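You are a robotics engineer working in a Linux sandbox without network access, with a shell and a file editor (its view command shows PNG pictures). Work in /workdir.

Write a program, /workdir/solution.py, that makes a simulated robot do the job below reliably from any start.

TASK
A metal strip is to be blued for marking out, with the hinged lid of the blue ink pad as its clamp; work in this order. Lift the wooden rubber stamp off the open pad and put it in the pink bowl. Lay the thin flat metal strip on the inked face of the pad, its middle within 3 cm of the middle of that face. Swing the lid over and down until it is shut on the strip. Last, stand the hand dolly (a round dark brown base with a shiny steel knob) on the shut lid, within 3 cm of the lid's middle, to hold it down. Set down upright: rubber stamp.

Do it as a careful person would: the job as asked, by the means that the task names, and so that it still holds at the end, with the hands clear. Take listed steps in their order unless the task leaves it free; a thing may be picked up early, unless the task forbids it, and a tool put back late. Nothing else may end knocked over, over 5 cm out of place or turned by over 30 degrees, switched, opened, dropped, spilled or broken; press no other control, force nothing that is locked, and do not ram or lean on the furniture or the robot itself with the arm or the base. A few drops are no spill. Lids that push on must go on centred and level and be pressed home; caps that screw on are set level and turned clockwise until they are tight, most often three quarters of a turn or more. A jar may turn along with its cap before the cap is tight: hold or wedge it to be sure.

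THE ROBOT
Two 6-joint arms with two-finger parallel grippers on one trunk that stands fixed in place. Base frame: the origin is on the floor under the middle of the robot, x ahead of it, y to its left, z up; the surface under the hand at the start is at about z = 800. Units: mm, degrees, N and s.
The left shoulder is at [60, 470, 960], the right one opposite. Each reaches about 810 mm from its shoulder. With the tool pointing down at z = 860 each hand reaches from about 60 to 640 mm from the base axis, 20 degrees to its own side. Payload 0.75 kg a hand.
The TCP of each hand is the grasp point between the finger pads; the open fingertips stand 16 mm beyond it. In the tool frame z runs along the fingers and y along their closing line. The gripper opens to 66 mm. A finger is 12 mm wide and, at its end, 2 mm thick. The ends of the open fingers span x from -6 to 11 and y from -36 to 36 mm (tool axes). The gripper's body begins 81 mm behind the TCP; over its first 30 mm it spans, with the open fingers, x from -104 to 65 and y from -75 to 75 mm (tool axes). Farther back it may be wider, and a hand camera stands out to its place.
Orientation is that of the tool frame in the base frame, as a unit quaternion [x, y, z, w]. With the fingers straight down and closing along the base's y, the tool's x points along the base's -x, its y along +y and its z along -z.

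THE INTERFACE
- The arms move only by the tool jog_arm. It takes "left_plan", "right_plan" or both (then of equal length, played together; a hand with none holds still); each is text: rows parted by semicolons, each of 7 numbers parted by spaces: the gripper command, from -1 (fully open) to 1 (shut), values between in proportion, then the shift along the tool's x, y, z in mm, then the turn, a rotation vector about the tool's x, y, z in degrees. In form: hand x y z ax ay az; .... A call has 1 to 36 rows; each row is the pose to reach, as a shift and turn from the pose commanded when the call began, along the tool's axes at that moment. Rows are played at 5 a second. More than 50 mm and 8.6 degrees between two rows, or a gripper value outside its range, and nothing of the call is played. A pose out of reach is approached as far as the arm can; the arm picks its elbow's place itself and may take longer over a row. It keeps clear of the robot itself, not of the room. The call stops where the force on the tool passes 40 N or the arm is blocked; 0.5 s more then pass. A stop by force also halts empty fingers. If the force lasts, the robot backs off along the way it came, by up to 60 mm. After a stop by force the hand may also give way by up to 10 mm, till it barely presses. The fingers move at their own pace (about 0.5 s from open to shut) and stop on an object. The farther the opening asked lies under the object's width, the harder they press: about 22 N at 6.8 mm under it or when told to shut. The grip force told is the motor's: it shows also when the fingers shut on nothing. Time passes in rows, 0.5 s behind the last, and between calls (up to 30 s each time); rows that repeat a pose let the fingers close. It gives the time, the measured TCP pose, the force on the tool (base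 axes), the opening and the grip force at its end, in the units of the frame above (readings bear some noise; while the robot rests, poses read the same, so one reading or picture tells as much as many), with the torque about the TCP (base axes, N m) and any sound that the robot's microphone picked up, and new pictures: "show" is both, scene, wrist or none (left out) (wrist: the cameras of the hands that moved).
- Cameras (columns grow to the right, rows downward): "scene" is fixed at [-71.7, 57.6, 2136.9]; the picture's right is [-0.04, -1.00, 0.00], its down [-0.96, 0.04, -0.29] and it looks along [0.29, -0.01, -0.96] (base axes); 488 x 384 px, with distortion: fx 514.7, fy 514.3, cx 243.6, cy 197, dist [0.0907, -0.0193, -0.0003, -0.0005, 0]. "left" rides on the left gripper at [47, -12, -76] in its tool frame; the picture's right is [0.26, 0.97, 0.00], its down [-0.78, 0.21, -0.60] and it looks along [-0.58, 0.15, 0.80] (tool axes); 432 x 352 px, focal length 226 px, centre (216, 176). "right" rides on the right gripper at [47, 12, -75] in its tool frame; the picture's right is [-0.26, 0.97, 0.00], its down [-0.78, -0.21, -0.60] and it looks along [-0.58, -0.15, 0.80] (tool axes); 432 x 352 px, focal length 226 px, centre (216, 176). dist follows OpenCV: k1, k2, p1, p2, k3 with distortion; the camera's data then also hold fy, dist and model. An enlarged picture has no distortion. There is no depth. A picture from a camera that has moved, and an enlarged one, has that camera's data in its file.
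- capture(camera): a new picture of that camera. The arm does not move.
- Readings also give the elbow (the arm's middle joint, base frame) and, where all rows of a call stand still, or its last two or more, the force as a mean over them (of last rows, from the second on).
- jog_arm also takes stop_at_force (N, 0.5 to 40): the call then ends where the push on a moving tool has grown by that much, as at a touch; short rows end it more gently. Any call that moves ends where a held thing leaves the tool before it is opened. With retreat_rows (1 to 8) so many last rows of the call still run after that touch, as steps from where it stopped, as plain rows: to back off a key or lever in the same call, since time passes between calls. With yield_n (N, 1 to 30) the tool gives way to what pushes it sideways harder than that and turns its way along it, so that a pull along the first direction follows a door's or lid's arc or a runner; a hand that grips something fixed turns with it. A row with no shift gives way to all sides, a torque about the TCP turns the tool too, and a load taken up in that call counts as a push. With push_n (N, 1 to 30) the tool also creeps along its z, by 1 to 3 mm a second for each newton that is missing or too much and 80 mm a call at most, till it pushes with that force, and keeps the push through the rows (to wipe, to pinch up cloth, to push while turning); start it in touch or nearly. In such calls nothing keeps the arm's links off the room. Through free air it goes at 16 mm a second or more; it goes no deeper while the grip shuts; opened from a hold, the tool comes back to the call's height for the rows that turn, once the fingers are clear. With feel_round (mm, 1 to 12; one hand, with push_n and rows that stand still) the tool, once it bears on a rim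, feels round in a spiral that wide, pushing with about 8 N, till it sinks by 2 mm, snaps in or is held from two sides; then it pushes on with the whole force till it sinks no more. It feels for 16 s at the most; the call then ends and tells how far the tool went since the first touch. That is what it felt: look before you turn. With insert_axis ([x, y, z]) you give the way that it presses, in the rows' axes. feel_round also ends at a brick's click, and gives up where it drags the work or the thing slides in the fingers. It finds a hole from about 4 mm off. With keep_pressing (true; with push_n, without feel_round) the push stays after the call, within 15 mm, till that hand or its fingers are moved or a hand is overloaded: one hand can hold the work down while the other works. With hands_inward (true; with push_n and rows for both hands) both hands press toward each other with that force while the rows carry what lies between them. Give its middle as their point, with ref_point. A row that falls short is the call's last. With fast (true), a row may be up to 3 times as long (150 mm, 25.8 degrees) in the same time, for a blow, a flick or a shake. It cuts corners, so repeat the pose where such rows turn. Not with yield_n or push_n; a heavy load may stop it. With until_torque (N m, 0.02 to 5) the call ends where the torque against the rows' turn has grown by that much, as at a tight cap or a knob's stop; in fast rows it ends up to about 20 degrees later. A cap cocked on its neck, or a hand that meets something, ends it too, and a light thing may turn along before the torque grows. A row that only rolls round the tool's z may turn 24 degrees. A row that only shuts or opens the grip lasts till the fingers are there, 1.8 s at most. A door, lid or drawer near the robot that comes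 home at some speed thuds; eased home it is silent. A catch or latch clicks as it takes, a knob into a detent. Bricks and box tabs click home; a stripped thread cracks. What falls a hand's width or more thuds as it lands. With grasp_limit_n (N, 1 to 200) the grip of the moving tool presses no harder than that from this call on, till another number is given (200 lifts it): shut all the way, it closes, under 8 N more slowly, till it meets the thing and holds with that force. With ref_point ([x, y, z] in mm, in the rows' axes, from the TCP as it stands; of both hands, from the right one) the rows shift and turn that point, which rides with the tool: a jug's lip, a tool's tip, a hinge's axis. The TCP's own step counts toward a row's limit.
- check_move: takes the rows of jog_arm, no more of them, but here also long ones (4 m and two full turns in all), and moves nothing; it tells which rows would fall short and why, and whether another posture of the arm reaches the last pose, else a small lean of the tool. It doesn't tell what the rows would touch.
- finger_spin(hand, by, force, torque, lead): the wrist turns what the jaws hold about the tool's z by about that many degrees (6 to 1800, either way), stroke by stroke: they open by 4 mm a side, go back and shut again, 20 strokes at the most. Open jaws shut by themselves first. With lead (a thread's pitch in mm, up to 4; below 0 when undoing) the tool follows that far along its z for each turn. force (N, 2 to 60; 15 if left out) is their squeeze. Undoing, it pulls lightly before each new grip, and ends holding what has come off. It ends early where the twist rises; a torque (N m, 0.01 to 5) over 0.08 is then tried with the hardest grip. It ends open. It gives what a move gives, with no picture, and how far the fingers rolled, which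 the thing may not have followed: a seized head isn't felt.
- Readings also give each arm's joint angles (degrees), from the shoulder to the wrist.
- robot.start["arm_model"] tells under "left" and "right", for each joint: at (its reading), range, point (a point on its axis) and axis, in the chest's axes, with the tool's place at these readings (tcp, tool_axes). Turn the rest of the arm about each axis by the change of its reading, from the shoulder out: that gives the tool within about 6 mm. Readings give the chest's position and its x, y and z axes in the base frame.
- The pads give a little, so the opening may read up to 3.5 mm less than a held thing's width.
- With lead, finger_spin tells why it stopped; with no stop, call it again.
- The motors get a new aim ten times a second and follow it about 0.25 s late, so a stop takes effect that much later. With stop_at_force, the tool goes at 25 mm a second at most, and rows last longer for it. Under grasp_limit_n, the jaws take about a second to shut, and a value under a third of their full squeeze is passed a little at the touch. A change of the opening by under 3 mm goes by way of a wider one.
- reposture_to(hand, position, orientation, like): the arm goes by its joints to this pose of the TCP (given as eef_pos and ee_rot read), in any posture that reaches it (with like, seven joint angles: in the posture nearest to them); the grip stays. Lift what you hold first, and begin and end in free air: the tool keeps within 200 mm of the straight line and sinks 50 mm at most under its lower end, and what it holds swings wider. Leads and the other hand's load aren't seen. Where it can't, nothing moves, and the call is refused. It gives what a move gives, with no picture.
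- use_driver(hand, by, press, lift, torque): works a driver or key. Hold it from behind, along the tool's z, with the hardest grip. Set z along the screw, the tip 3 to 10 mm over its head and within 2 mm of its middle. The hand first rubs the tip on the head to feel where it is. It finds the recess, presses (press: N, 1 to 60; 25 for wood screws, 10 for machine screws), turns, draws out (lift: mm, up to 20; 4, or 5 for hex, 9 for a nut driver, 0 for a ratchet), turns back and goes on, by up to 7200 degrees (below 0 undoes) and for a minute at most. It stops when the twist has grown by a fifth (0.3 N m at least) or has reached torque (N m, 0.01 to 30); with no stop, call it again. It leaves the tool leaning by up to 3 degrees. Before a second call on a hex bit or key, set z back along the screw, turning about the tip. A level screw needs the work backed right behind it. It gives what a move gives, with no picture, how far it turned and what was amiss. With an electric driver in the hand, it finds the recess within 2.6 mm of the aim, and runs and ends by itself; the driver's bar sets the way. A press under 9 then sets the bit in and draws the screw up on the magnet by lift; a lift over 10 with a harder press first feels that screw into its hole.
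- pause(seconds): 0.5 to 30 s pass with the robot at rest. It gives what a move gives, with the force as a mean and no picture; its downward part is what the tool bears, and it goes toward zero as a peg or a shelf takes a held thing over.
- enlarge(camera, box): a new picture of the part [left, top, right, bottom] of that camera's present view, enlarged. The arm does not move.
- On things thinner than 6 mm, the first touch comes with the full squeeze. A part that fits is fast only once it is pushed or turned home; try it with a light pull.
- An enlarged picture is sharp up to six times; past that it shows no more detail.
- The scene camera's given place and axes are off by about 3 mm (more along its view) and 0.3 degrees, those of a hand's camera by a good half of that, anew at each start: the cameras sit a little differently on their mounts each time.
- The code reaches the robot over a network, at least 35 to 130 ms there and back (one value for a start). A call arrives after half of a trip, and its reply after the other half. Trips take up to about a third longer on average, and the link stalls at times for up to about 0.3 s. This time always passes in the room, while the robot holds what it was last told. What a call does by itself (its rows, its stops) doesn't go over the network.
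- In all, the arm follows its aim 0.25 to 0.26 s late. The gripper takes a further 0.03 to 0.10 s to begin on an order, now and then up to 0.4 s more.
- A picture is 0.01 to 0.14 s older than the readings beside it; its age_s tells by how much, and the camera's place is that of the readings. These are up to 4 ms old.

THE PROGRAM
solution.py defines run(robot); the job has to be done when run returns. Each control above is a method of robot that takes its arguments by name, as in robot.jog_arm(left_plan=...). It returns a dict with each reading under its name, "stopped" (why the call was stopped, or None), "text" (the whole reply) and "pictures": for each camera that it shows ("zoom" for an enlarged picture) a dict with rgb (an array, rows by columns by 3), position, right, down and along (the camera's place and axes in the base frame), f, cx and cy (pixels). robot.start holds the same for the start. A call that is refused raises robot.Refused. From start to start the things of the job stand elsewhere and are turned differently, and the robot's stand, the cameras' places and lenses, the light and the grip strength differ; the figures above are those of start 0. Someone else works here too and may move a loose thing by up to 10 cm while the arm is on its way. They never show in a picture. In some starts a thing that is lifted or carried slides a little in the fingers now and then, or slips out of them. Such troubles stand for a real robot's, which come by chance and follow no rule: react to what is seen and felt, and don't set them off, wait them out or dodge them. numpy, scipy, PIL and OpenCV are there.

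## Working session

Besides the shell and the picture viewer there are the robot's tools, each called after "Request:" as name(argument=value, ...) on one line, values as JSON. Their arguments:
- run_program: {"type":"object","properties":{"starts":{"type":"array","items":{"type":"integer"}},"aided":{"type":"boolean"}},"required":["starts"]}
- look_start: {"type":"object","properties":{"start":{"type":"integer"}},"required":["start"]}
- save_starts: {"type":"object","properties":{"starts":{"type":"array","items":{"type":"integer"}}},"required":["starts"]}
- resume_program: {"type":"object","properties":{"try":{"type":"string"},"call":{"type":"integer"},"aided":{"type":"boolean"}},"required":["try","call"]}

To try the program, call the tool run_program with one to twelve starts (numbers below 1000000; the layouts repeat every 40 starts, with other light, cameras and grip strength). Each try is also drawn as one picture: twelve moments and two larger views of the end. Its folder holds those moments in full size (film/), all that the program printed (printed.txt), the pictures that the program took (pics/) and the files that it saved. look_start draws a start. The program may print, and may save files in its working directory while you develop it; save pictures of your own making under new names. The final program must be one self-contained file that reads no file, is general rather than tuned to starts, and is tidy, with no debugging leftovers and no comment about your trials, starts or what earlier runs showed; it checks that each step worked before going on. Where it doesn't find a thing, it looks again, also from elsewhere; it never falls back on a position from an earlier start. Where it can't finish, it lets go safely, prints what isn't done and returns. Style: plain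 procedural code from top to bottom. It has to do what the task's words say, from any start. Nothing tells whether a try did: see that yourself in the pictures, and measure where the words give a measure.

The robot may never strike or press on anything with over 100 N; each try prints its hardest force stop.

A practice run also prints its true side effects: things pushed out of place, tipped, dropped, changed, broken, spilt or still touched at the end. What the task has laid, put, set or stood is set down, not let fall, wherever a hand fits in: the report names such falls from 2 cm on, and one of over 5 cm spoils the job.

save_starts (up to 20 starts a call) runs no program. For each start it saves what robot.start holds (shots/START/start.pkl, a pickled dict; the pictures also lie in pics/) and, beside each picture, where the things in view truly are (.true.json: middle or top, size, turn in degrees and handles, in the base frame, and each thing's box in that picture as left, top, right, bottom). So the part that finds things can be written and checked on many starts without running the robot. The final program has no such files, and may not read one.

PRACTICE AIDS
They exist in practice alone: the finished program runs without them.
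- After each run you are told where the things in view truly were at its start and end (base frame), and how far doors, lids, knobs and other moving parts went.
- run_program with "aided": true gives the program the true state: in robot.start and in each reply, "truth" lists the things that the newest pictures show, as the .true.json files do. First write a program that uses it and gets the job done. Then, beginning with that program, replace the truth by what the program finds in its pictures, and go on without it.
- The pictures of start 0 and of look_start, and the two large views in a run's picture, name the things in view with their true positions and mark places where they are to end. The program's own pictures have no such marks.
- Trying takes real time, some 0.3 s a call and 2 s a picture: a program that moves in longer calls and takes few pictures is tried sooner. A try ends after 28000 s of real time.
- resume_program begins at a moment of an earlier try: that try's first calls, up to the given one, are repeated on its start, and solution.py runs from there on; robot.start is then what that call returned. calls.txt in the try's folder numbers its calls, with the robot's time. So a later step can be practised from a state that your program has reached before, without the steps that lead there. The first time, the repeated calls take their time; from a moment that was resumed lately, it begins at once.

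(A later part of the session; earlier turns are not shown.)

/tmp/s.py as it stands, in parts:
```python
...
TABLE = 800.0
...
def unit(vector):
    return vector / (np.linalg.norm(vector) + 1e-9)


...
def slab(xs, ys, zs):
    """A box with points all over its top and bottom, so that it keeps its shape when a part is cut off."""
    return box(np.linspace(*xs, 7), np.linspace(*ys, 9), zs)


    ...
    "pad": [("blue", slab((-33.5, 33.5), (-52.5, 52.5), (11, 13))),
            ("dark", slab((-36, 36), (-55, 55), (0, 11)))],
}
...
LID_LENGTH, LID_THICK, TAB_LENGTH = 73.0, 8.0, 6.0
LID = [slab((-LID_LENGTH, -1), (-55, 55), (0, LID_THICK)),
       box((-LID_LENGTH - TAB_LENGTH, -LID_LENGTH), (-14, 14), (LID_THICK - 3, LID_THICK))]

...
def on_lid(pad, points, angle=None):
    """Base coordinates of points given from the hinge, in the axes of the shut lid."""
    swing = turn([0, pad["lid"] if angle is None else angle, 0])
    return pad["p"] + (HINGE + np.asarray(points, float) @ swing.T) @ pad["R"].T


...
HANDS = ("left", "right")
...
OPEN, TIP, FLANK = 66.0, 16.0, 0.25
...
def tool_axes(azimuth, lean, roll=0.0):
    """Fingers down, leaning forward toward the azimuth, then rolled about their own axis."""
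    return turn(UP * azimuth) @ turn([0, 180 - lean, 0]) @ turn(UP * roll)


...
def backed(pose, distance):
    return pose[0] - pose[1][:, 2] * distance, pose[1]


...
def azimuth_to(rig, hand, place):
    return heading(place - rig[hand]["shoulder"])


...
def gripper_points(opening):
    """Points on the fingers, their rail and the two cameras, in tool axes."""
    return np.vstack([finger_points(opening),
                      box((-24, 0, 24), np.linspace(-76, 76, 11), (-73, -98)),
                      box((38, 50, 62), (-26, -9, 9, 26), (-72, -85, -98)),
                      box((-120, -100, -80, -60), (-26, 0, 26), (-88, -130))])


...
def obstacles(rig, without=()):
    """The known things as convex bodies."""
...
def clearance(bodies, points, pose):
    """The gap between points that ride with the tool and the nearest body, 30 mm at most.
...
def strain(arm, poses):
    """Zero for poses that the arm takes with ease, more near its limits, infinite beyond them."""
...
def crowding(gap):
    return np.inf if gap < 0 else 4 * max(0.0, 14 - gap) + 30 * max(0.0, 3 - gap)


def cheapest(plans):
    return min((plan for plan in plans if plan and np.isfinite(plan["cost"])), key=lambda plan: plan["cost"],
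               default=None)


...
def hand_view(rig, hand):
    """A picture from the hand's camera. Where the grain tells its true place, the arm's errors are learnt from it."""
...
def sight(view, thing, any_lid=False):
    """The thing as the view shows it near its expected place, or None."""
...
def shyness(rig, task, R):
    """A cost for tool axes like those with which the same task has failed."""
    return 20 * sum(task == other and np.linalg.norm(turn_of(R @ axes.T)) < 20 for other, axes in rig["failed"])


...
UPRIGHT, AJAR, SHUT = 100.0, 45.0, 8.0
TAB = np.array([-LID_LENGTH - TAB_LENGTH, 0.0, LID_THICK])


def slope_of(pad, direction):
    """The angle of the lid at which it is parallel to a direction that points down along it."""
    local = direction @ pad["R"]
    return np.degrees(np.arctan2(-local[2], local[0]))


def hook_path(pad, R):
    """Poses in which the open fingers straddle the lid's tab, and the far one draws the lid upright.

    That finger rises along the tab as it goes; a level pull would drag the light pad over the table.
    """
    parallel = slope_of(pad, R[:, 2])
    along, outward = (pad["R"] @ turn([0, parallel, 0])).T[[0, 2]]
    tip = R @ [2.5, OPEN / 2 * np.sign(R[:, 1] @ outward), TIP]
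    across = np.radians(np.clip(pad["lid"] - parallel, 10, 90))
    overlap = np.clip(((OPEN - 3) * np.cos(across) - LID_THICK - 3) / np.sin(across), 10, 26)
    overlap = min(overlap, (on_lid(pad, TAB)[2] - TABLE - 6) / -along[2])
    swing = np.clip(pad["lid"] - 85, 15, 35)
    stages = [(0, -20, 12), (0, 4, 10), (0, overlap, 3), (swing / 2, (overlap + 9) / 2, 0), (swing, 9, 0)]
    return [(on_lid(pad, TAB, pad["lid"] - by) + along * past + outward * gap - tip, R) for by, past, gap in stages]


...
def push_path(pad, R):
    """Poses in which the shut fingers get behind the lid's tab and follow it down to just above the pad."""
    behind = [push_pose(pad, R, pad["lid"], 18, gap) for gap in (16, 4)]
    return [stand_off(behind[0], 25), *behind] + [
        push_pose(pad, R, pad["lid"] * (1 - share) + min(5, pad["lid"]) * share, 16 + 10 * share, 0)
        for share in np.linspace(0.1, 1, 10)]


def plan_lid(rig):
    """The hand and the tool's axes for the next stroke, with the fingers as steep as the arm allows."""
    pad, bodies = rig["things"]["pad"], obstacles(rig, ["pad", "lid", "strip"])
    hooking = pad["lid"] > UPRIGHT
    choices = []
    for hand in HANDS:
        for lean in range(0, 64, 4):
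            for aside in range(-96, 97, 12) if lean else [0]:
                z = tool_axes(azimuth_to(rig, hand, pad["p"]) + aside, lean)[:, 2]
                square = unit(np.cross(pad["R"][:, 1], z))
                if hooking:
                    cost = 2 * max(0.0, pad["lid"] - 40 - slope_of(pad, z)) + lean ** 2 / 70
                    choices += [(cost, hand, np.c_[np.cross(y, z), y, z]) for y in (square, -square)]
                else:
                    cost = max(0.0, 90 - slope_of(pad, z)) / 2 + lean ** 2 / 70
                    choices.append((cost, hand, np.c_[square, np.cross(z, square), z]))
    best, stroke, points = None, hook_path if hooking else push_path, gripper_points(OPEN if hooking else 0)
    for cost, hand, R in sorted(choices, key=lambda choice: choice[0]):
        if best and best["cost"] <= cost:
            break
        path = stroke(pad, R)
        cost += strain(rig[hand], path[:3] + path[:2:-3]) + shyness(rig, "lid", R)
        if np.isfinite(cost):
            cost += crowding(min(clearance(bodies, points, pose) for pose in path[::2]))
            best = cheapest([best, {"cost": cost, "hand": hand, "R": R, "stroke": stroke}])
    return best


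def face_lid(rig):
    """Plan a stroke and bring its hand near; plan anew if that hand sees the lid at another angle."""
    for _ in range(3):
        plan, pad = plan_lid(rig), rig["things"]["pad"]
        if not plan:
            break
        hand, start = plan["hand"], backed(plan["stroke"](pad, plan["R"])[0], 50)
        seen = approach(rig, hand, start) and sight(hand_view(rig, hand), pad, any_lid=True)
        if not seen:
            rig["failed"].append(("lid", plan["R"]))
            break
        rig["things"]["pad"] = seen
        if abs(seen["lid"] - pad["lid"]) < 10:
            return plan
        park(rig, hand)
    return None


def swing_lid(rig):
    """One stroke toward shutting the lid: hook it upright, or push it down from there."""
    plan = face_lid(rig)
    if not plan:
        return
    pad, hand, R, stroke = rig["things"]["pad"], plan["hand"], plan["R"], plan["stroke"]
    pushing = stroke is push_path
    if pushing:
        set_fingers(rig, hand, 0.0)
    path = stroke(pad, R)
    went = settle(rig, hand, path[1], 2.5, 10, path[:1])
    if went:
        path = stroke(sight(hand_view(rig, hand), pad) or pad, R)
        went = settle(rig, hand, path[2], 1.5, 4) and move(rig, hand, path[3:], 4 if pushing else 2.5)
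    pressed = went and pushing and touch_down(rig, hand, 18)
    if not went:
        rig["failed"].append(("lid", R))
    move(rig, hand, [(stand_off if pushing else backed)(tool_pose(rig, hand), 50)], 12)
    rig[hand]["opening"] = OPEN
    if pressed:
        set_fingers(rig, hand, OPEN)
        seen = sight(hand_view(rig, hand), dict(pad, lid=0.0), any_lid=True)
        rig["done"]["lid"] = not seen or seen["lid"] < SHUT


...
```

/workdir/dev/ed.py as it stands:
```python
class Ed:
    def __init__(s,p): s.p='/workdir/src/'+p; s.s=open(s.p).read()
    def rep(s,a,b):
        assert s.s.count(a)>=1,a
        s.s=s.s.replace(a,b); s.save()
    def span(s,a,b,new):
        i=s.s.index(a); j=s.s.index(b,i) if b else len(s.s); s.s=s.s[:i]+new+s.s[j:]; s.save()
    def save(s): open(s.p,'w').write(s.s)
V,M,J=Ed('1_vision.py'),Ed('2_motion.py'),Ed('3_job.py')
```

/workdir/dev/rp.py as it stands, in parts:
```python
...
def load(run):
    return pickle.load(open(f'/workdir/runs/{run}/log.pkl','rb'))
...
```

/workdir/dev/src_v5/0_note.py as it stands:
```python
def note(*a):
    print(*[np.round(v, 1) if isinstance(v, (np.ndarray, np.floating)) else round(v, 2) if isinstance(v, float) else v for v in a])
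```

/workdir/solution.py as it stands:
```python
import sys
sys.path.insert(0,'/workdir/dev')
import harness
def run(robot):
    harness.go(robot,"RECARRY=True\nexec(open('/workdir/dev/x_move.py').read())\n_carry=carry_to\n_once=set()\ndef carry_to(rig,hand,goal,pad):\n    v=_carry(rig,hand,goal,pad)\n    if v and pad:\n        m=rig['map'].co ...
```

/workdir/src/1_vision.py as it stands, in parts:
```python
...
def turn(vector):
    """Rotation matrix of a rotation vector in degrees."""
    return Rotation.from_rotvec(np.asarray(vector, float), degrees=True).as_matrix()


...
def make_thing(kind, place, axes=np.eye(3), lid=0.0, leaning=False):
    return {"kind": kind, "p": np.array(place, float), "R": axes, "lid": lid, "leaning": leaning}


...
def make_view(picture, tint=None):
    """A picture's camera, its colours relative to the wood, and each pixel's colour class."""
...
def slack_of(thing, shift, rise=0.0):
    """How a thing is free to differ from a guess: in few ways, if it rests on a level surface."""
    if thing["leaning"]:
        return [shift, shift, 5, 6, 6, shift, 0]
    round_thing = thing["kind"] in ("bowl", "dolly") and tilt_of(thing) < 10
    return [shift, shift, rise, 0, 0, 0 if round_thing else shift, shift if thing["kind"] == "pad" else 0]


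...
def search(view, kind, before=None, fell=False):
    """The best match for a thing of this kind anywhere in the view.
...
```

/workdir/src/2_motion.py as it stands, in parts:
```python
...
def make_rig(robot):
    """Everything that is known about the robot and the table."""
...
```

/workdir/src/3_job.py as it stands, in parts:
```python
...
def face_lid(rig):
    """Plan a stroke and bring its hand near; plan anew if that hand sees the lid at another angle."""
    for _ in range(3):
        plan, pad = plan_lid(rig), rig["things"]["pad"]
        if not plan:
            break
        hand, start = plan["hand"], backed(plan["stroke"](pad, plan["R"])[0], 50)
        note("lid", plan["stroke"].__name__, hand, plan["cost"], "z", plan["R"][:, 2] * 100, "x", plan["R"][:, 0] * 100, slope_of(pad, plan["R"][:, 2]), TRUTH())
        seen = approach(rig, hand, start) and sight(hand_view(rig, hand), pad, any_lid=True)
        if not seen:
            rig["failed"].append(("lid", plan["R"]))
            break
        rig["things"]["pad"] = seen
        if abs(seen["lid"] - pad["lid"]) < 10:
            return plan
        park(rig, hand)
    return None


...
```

```bash
cd /workdir && python - <<'E'
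exec(open('dev/ed.py').read())
V.rep('slab((-36, 36), (-55, 55), (0, 11))','slab((-35.5, 35.5), (-54.5, 54.5), (0, 11))')
V.rep('slab((-LID_LENGTH, -1), (-55, 55), (0, LID_THICK))','slab((-LID_LENGTH, -1), (-54, 54), (0, LID_THICK))')
V.rep('-LID_LENGTH), (-14, 14),','-LID_LENGTH), (-13, 13),')
J.rep('''TAB = np.array([-LID_LENGTH - TAB_LENGTH, 0.0, LID_THICK])
''','''TAB = np.array([-LID_LENGTH - TAB_LENGTH, 0.0, LID_THICK])
# Points of the lid's free edge by which it can be hooked, with a price for each: its tab and its corners.
CATCHES = [(0, TAB), *[(15, np.array([-LID_LENGTH, aside, LID_THICK])) for aside in (-38, 38)]]
''')
J.rep('''def hook_path(pad, R):
    """Poses in which the open fingers straddle the lid's tab, and the far one draws the lid upright.

    That finger rises along the tab as it goes;''','''def hook_path(pad, R, catch):
    """Poses in which the open fingers straddle the lid's edge, and the far one draws the lid upright.

    That finger rises along the edge as it goes;''')
J.rep('np.sin(across), 10, 26)','np.sin(across), 9, 26)')
J.rep('(on_lid(pad, TAB)[2] - TABLE - 6)','(on_lid(pad, catch)[2] - TABLE - 6)')
J.rep('return [(on_lid(pad, TAB, pad["lid"] - by)','return [(on_lid(pad, catch, pad["lid"] - by)')
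J.span('def plan_lid(rig):','def face_lid(rig):','''def stroke_path(pad, plan):
    return push_path(pad, plan["R"]) if plan["catch"] is None else hook_path(pad, plan["R"], plan["catch"])


def plan_lid(rig):
    """The hand, its axes and the point to hook, if any, for the next stroke; the fingers as steep as can be."""
    pad, bodies = rig["things"]["pad"], obstacles(rig, ["pad", "lid", "strip"])
    hooking = pad["lid"] > UPRIGHT
    plans = []
    for hand in HANDS:
        for lean in range(0, 64, 4):
            for aside in range(-96, 97, 12) if lean else [0]:
                z = tool_axes(azimuth_to(rig, hand, pad["p"]) + aside, lean)[:, 2]
                square = unit(np.cross(pad["R"][:, 1], z))
                if hooking:
                    cost = 2 * max(0.0, pad["lid"] - 40 - slope_of(pad, z)) + lean ** 2 / 70
                    plans += [{"cost": cost + price, "hand": hand, "R": np.c_[np.cross(y, z), y, z], "catch": catch}
                              for y in (square, -square) for price, catch in CATCHES]
                else:
                    cost = max(0.0, 90 - slope_of(pad, z)) / 2 + lean ** 2 / 70
                    plans += [{"cost": cost, "hand": hand, "R": np.c_[square, np.cross(z, square), z], "catch": None}]
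    best, points = None, gripper_points(OPEN if hooking else 0)
    for plan in sorted(plans, key=lambda plan: plan["cost"]):
        if best and best["cost"] <= plan["cost"]:
            break
        path = stroke_path(pad, plan)
        plan["cost"] += strain(rig[plan["hand"]], path[:3] + path[:2:-3]) + shyness(rig, "lid", plan["R"])
        if np.isfinite(plan["cost"]):
            plan["cost"] += crowding(min(clearance(bodies, points, pose) for pose in path[::2]))
            best = cheapest([best, plan])
    return best


''')
J.rep('backed(plan["stroke"](pad, plan["R"])[0], 50)','backed(stroke_path(pad, plan)[0], 50)')
J.rep('note("lid", plan["stroke"].__name__, hand','note("lid", plan["catch"], hand')
J.rep('''    pad, hand, R, stroke = rig["things"]["pad"], plan["hand"], plan["R"], plan["stroke"]
    pushing = stroke is push_path
''','''    pad, hand, pushing = rig["things"]["pad"], plan["hand"], plan["catch"] is None
''')
J.rep('path = stroke(pad, R)\n    went','path = stroke_path(pad, plan)\n    went')
J.rep('path = stroke(sight(hand_view(rig, hand), pad) or pad, R)','path = stroke_path(sight(hand_view(rig, hand), pad) or pad, plan)')
J.rep('rig["failed"].append(("lid", R))','rig["failed"].append(("lid", plan["R"]))')
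E
python dev/build.py /tmp/s.py; cat dev/tp.py | head -30; cat dev/tv.py | head -40
```

```text
undefined set()
1461 lines
exec(open('dev/rp.py').read())
import time
L=lambda R:int(round(np.degrees(np.arccos(np.clip(-R[2,2],-1,1)))))
LIDONLY=sys.argv[1]=='lid'
for s in map(int,sys.argv[1+LIDONLY:]):
    S=pickle.load(open(f'shots/{s}/start.pkl','rb')); T={t['name']:t.get('centre',t.get('top')) for t in json.load(open(f'shots/{s}/pics/000_scene.true.json'))['things']}
    rig=make_rig(types.SimpleNamespace(start=S)); t0=time.time(); rig['wide']=make_view(S['pictures']['scene']); th=rig['things']
    for k,n,z in (('pad','ink pad',800),('stamp','rubber stamp',813),('strip','aluminium offcut',800),('dolly','hand dolly',800),('bowl','pink bowl',800)):
        th[k]=make_thing(k,[*T[n][:2],z],lid=120.6*(k=='pad'))
    o=f'{s:2d}'
    def carry(k):
        b=th[BASE[k]]; g=goal_on(b,k); p=plan_carry(rig,th[k],g,b); o=f' {k} '
        sh=lambda p:'None' if not p else f"{p['hand'][0]} c{p['cost']:3.0f} {L(holding_pose(th[k],p['held'])[1]):2d}/{p['opening']:.0f}"+(' long' if p['width']==50 else '')
        o+=sh(p)
        if not p or p['cost']>80:
            p=plan_relay(rig,th[k],g,b); o+=' RELAY '+sh(p)+str(p and p['goal'])
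        th[k]['p']=g; return o
    def lid():
        p=plan_lid(rig); return ' None' if not p else f" {p['hand'][0]} c{p['cost']:3.0f} {L(p['R'])} f{90-slope_of(th['pad'],p['R'][:,2]):.0f} xz{p['R'][2,0]:+.1f}"
    if LIDONLY:
        th.pop('stamp'); th.pop('strip'); o+=lid(); th['pad']['lid']=87; o+=' |'+lid(); th['pad']['lid']=170; o+=' |'+lid(); print(o,f'{time.time()-t0:.1f}s'); continue
    o+=carry('stamp')+' |'+carry('strip')+' | lid'+lid(); th['pad']['lid']=87; o+=lid(); th['pad']['lid']=0
    o+=' |'+carry('dolly')
    print(o,f'{time.time()-t0:.1f}s')
import sys,json,pickle,time; exec(open('src/1_vision.py').read())
np.set_printoptions(suppress=True,linewidth=200,precision=1)
N={'pad':'ink pad','stamp':'rubber stamp','strip':'aluminium offcut','dolly':'hand dolly','bowl':'pink bowl'}
M={k:[] for k in N}
for s in map(int,sys.argv[1:]):
    P=pickle.load(open(f'shots/{s}/start.pkl','rb'))['pictures']['scene']; T={t['name']:t.get('centre',t.get('top')) for t in json.load(open(f'shots/{s}/pics/000_scene.true.json'))['things']}
    v=make_view(P); off=None
    for k in N:
        t=search(v,k)
        if not t['match']: print(s,k,'none'); continue
        if k=='stamp': t=fit(v,resting(t,813),slack_of(t,10))
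        e=t['p'][:2]-T[N[k]][:2] if N[k] in T else np.zeros(2)*np.nan
        if off is None: off=e
        else: e=e-off
        M[k].append(t['match'])
        if not np.linalg.norm(e)<9 or t['match']<0.65 or tilt_of(t)>5: print(s,k,e,round(t['match'],2),round(tilt_of(t)))
print({k:np.round(np.percentile(m,[0,10,50]),2).tolist() for k,m in M.items()})
```

```bash
cd /workdir && cat > dev/tl.py <<'E'
exec(open('dev/rp.py').read())
import time
L=lambda R:int(round(np.degrees(np.arccos(np.clip(-R[2,2],-1,1)))))
for s in range(40):
    S=pickle.load(open(f'shots/{s}/start.pkl','rb')); T={t['name']:t.get('centre',t.get('top')) for t in json.load(open(f'shots/{s}/pics/000_scene.true.json'))['things']}
    rig=make_rig(types.SimpleNamespace(start=S)); t0=time.time(); th=rig['things']
    for k,n,z in (('pad','ink pad',800),('dolly','hand dolly',800),('bowl','pink bowl',800)):
        if n in T: th[k]=make_thing(k,[*T[n][:2],z],lid=120.6*(k=='pad'))
    o=f'{s:2d} {th["pad"]["p"][:2]}'; show=False
    for lid in (121,130,170):
        th['pad']['lid']=lid; p=plan_lid(rig)
        o+=' | None' if not p else f" | {p['hand'][0]} c{p['cost']:3.0f} lean{L(p['R'])} across{lid-slope_of(th['pad'],p['R'][:,2]):.0f} y{p['catch'][1]:.0f}"
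        show|=lid==121 and (p['cost']>25 or p['catch'][1]!=0)
    if show: print(o,f'{time.time()-t0:.1f}s')
E
python dev/tl.py & python dev/tv.py $(ls shots); wait
```

```text
 2 [571. -50.] | r c 63 lean36 across49 y-38 | r c 87 lean36 across64 y-38 | r c208 lean36 across115 y-38 1.9s
 4 [522.  50.] | l c 28 lean40 across41 y0 | l c 51 lean36 across48 y38 | l c140 lean32 across94 y38 1.4s
 6 [634. 150.] | l c 81 lean36 across60 y38 | l c105 lean40 across72 y38 | l c213 lean40 across112 y38 2.0s
 9 [500.  11.] | l c 31 lean36 across45 y0 | l c 50 lean36 across46 y38 | l c140 lean40 across87 y38 1.4s
18 [558.  50.] | l c 52 lean36 across49 y38 | l c 76 lean36 across58 y38 | l c171 lean36 across104 y38 1.8s
26 [570. -50.] | r c 62 lean36 across49 y-38 | r c 87 lean36 across64 y-38 | r c207 lean36 across115 y-38 2.0s
35 [540.  50.] | l c 39 lean36 across40 y38 | l c 62 lean40 across51 y38 | l c154 lean36 across97 y38 1.6s
38 [560.  50.] | l c 53 lean36 across49 y38 | l c 78 lean36 across58 y38 | l c173 lean36 across104 y38 1.8s
10 pad [ 2.8 10.1] 0.94 0
19 pad [67.7 -5. ] 0.9 0
19 stamp [-60.8  -2.5] 0.69 0
19 strip [-61.4  -2.3] 1.0 0
19 dolly [-61.3  -4.2] 0.87 0
19 bowl [-60.6  -1.5] 0.95 0
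24 pad [37.3 -5.3] 0.92 0
24 stamp [-43.3   1.6] 0.77 0
24 strip [-42.9   0. ] 1.0 0
24 dolly [-46.    2.5] 0.81 0
24 bowl [-46.7   1.3] 0.91 0
25 dolly [ 0.8 -0.7] 0.55 0
33 pad [66.1 10.2] 0.87 0
33 stamp [-69.3  -7.3] 0.85 0
33 strip [-70.4  -7.9] 0.99 0
33 dolly [-70.6  -7.8] 0.88 0
33 bowl [-72.2  -7.9] 0.88 0
34 strip [  88.1 -137.9] 0.7 0
37 pad [61.6 -1.4] 0.86 0
37 stamp [-57.4  -0.8] 0.94 0
37 strip [-57.1  -1.1] 0.92 0
37 dolly [-57.9  -1.6] 0.98 0
37 bowl [-57.4  -0.4] 0.97 0
39 pad [58.6 -0.4] 0.91 0
39 stamp [-59.8  -1.5] 0.83 0
39 strip [-60.7  -2.1] 1.0 0
39 dolly [-60.6  -2. ] 0.87 0
39 bowl [-61.5  -1.1] 0.96 0
8 pad [27.3 20.2] 0.84 0
8 stamp [-26.1 -19.7] 0.99 0
8 strip [-26.1 -21.1] 0.99 0
8 dolly [-26.3 -20. ] 1.0 0
8 bowl [-25.4 -18.2] 1.0 0
{'pad': [0.83, 0.85, 0.95], 'stamp': [0.69, 0.73, 0.86], 'strip': [0.7, 0.98, 1.0], 'dolly': [0.55, 0.84, 0.88], 'bowl': [0.88, 0.93, 1.0]}
```

```bash
cd /workdir && sed 's#src/1_vision.py#dev/src_v5/1_vision.py#' dev/tv.py > /tmp/tv_old.py && (python /tmp/tv_old.py 19 24 33 37 39 8 | grep "pad \[") & 
cd /workdir && cat > dev/tpad.py <<'E'
import sys,pickle,glob,numpy as np
def load(d):
    ns={}; [exec(open(f).read(),ns) for f in sorted(glob.glob(d+'/*.py'))]; return ns
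A,B=load('dev/src_v5'),load('src')
np.set_printoptions(suppress=True,linewidth=200,precision=2)
rows=[]
for d in sorted(glob.glob('runs/027_*')+glob.glob('runs/045_*')):
    log=pickle.load(open(d+'/log.pkl','rb'))
    idx=[i for i,(n,k,o) in enumerate(log[:-1]) if n=='capture' and k['camera']=='scene' and log[i+1][0]=='enlarge' and log[i-1][0]=='jog_arm']
    before=None
    for i in (idx[0],idx[-2],idx[-1]):
        r=[]
        for N in (A,B):
            w=N['make_view'](log[i][2]['pictures']['scene']); z=N['make_view'](log[i+1][2]['pictures']['zoom'],w['tint'])
            t=N['search'](w,'pad',before); t=N['fit'](z,N['fit'](w,t,N['slack_of'](t,10)),N['slack_of'](t,10)); r+=[*t['p'][:2],t['lid'],t['match']]
        before=t; rows.append(r)
a=np.array(rows)
for k,n in enumerate(('open','shut','dolly on')):
    b=a[k::3]; print(n,'shift',np.abs(b[:,4:6]-b[:,:2]).max(0),'lid old',np.percentile(b[:,2],[0,50,100]),'new',np.percentile(b[:,6],[0,50,100]),'match old',np.percentile(b[:,3],[0,50]),'new',np.percentile(b[:,7],[0,50]))
E
python dev/tpad.py; wait
```

```text
19 pad [ 5.9 -7.6] 0.99 0
open shift [70.97  0.86] lid old [118.49 119.95 120.54] new [118.46 120.14 166.51] match old [0.84 0.98] new [0.83 0.97]
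shut shift [2.57 3.17] lid old [  0.     4.01 149.9 ] new [  0.    20.86 170.  ] match old [0.88 0.99] new [0.89 0.99]
dolly on shift [2.07 3.09] lid old [  0.     0.   149.75] new [  0.    12.37 170.  ] match old [0.87 0.99] new [0.79 0.98]
```

```bash
cd /workdir && cat > dev/tpad2.py <<'E'
exec(open('dev/rp.py').read())
from multiprocessing import Pool
import os
def pic(f):
    j=json.load(open(f[:-4]+'.json')); j['rgb']=cv2.imread(f)[:,:,::-1].copy(); return j
def setgeo(q):
    hw,l1,b0,b1,bw=q
    LID[0]=slab((-73,l1),(-hw,hw),(0,LID_THICK)); SHAPES['pad'][1]=('dark',slab((b0,b1),(-bw,bw),(0,11)))
def one(d):
    w=make_view(pic(sorted(glob.glob(d+'/pics/*scene.png'))[1])); z=make_view(pic(sorted(glob.glob(d+'/pics/*zoom.png'))[0]),w['tint']); out=[]
    for q in Q:
        setgeo(q); r=[]
        for s in (1,-1):
            t=search(w,'pad',make_thing('pad',[0,0,0],turn(UP*(0 if s>0 else 180)))); a=t['match']; t=fit(z,fit(w,t,slack_of(t,10)),slack_of(t,10)); r+=[a,t['match'],t['lid']]
        out.append(r)
    return out
Q=eval(sys.argv[1])
D=sorted(glob.glob('runs/02[6789]_*')+glob.glob('runs/038_*'))
with Pool(2) as p: a=np.array(p.map(one,D))
np.set_printoptions(precision=2)
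for k,q in enumerate(Q):
    b=a[:,k]; print(q,'wide true',np.percentile(b[:,0],[0,10,50]),'margin',np.sort(b[:,0]-b[:,3])[:5],'| zoom true',np.percentile(b[:,1],[0,10,50]),'false max',np.sort(b[:,4])[-3:],'margin',np.sort(b[:,1]-b[:,4])[:3],'lid',np.percentile(b[:,2],[0,50,100]))
E
time OMP_NUM_THREADS=1 python dev/tpad2.py "[(55,-1,-36,36,55),(54,-1,-35.5,35.5,54.5),(54,-1,-35.5,36,54.5),(54,0,-35.5,37,54.5),(54,0,-36,37,55)]"
```

```text
(55, -1, -36, 36, 55) wide true [0.92 0.96 0.98] margin [0.02 0.02 0.02 0.03 0.04] | zoom true [0.83 0.85 0.97] false max [0.9  0.92 0.93] margin [-0.08 -0.07 -0.04] lid [118.5  120.01 121.01]
(54, -1, -35.5, 35.5, 54.5) wide true [0.81 0.85 0.97] margin [-0.11 -0.1  -0.1  -0.08  0.01] | zoom true [0.83 0.85 0.93] false max [0.86 0.9  0.92] margin [-0.07 -0.04 -0.01] lid [118.46 120.09 121.16]
(54, -1, -35.5, 36, 54.5) wide true [0.93 0.96 0.98] margin [0.01 0.02 0.02 0.03 0.03] | zoom true [0.84 0.85 0.97] false max [0.87 0.9  0.92] margin [-0.07 -0.05 -0.01] lid [118.47 120.07 121.13]
(54, 0, -35.5, 37, 54.5) wide true [0.93 0.96 0.98] margin [0.   0.02 0.03 0.04 0.05] | zoom true [0.97 0.98 0.99] false max [0.86 0.9  0.92] margin [0.07 0.1  0.14] lid [118.45 120.05 121.17]
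(54, 0, -36, 37, 55) wide true [0.92 0.96 0.98] margin [0.01 0.02 0.03 0.04 0.04] | zoom true [0.97 0.98 0.99] false max [0.9  0.92 0.94] margin [0.06 0.08 0.1 ] lid [118.37 119.99 121.08]
real	1m25.580s
user	2m41.581s
sys	0m0.496s
```

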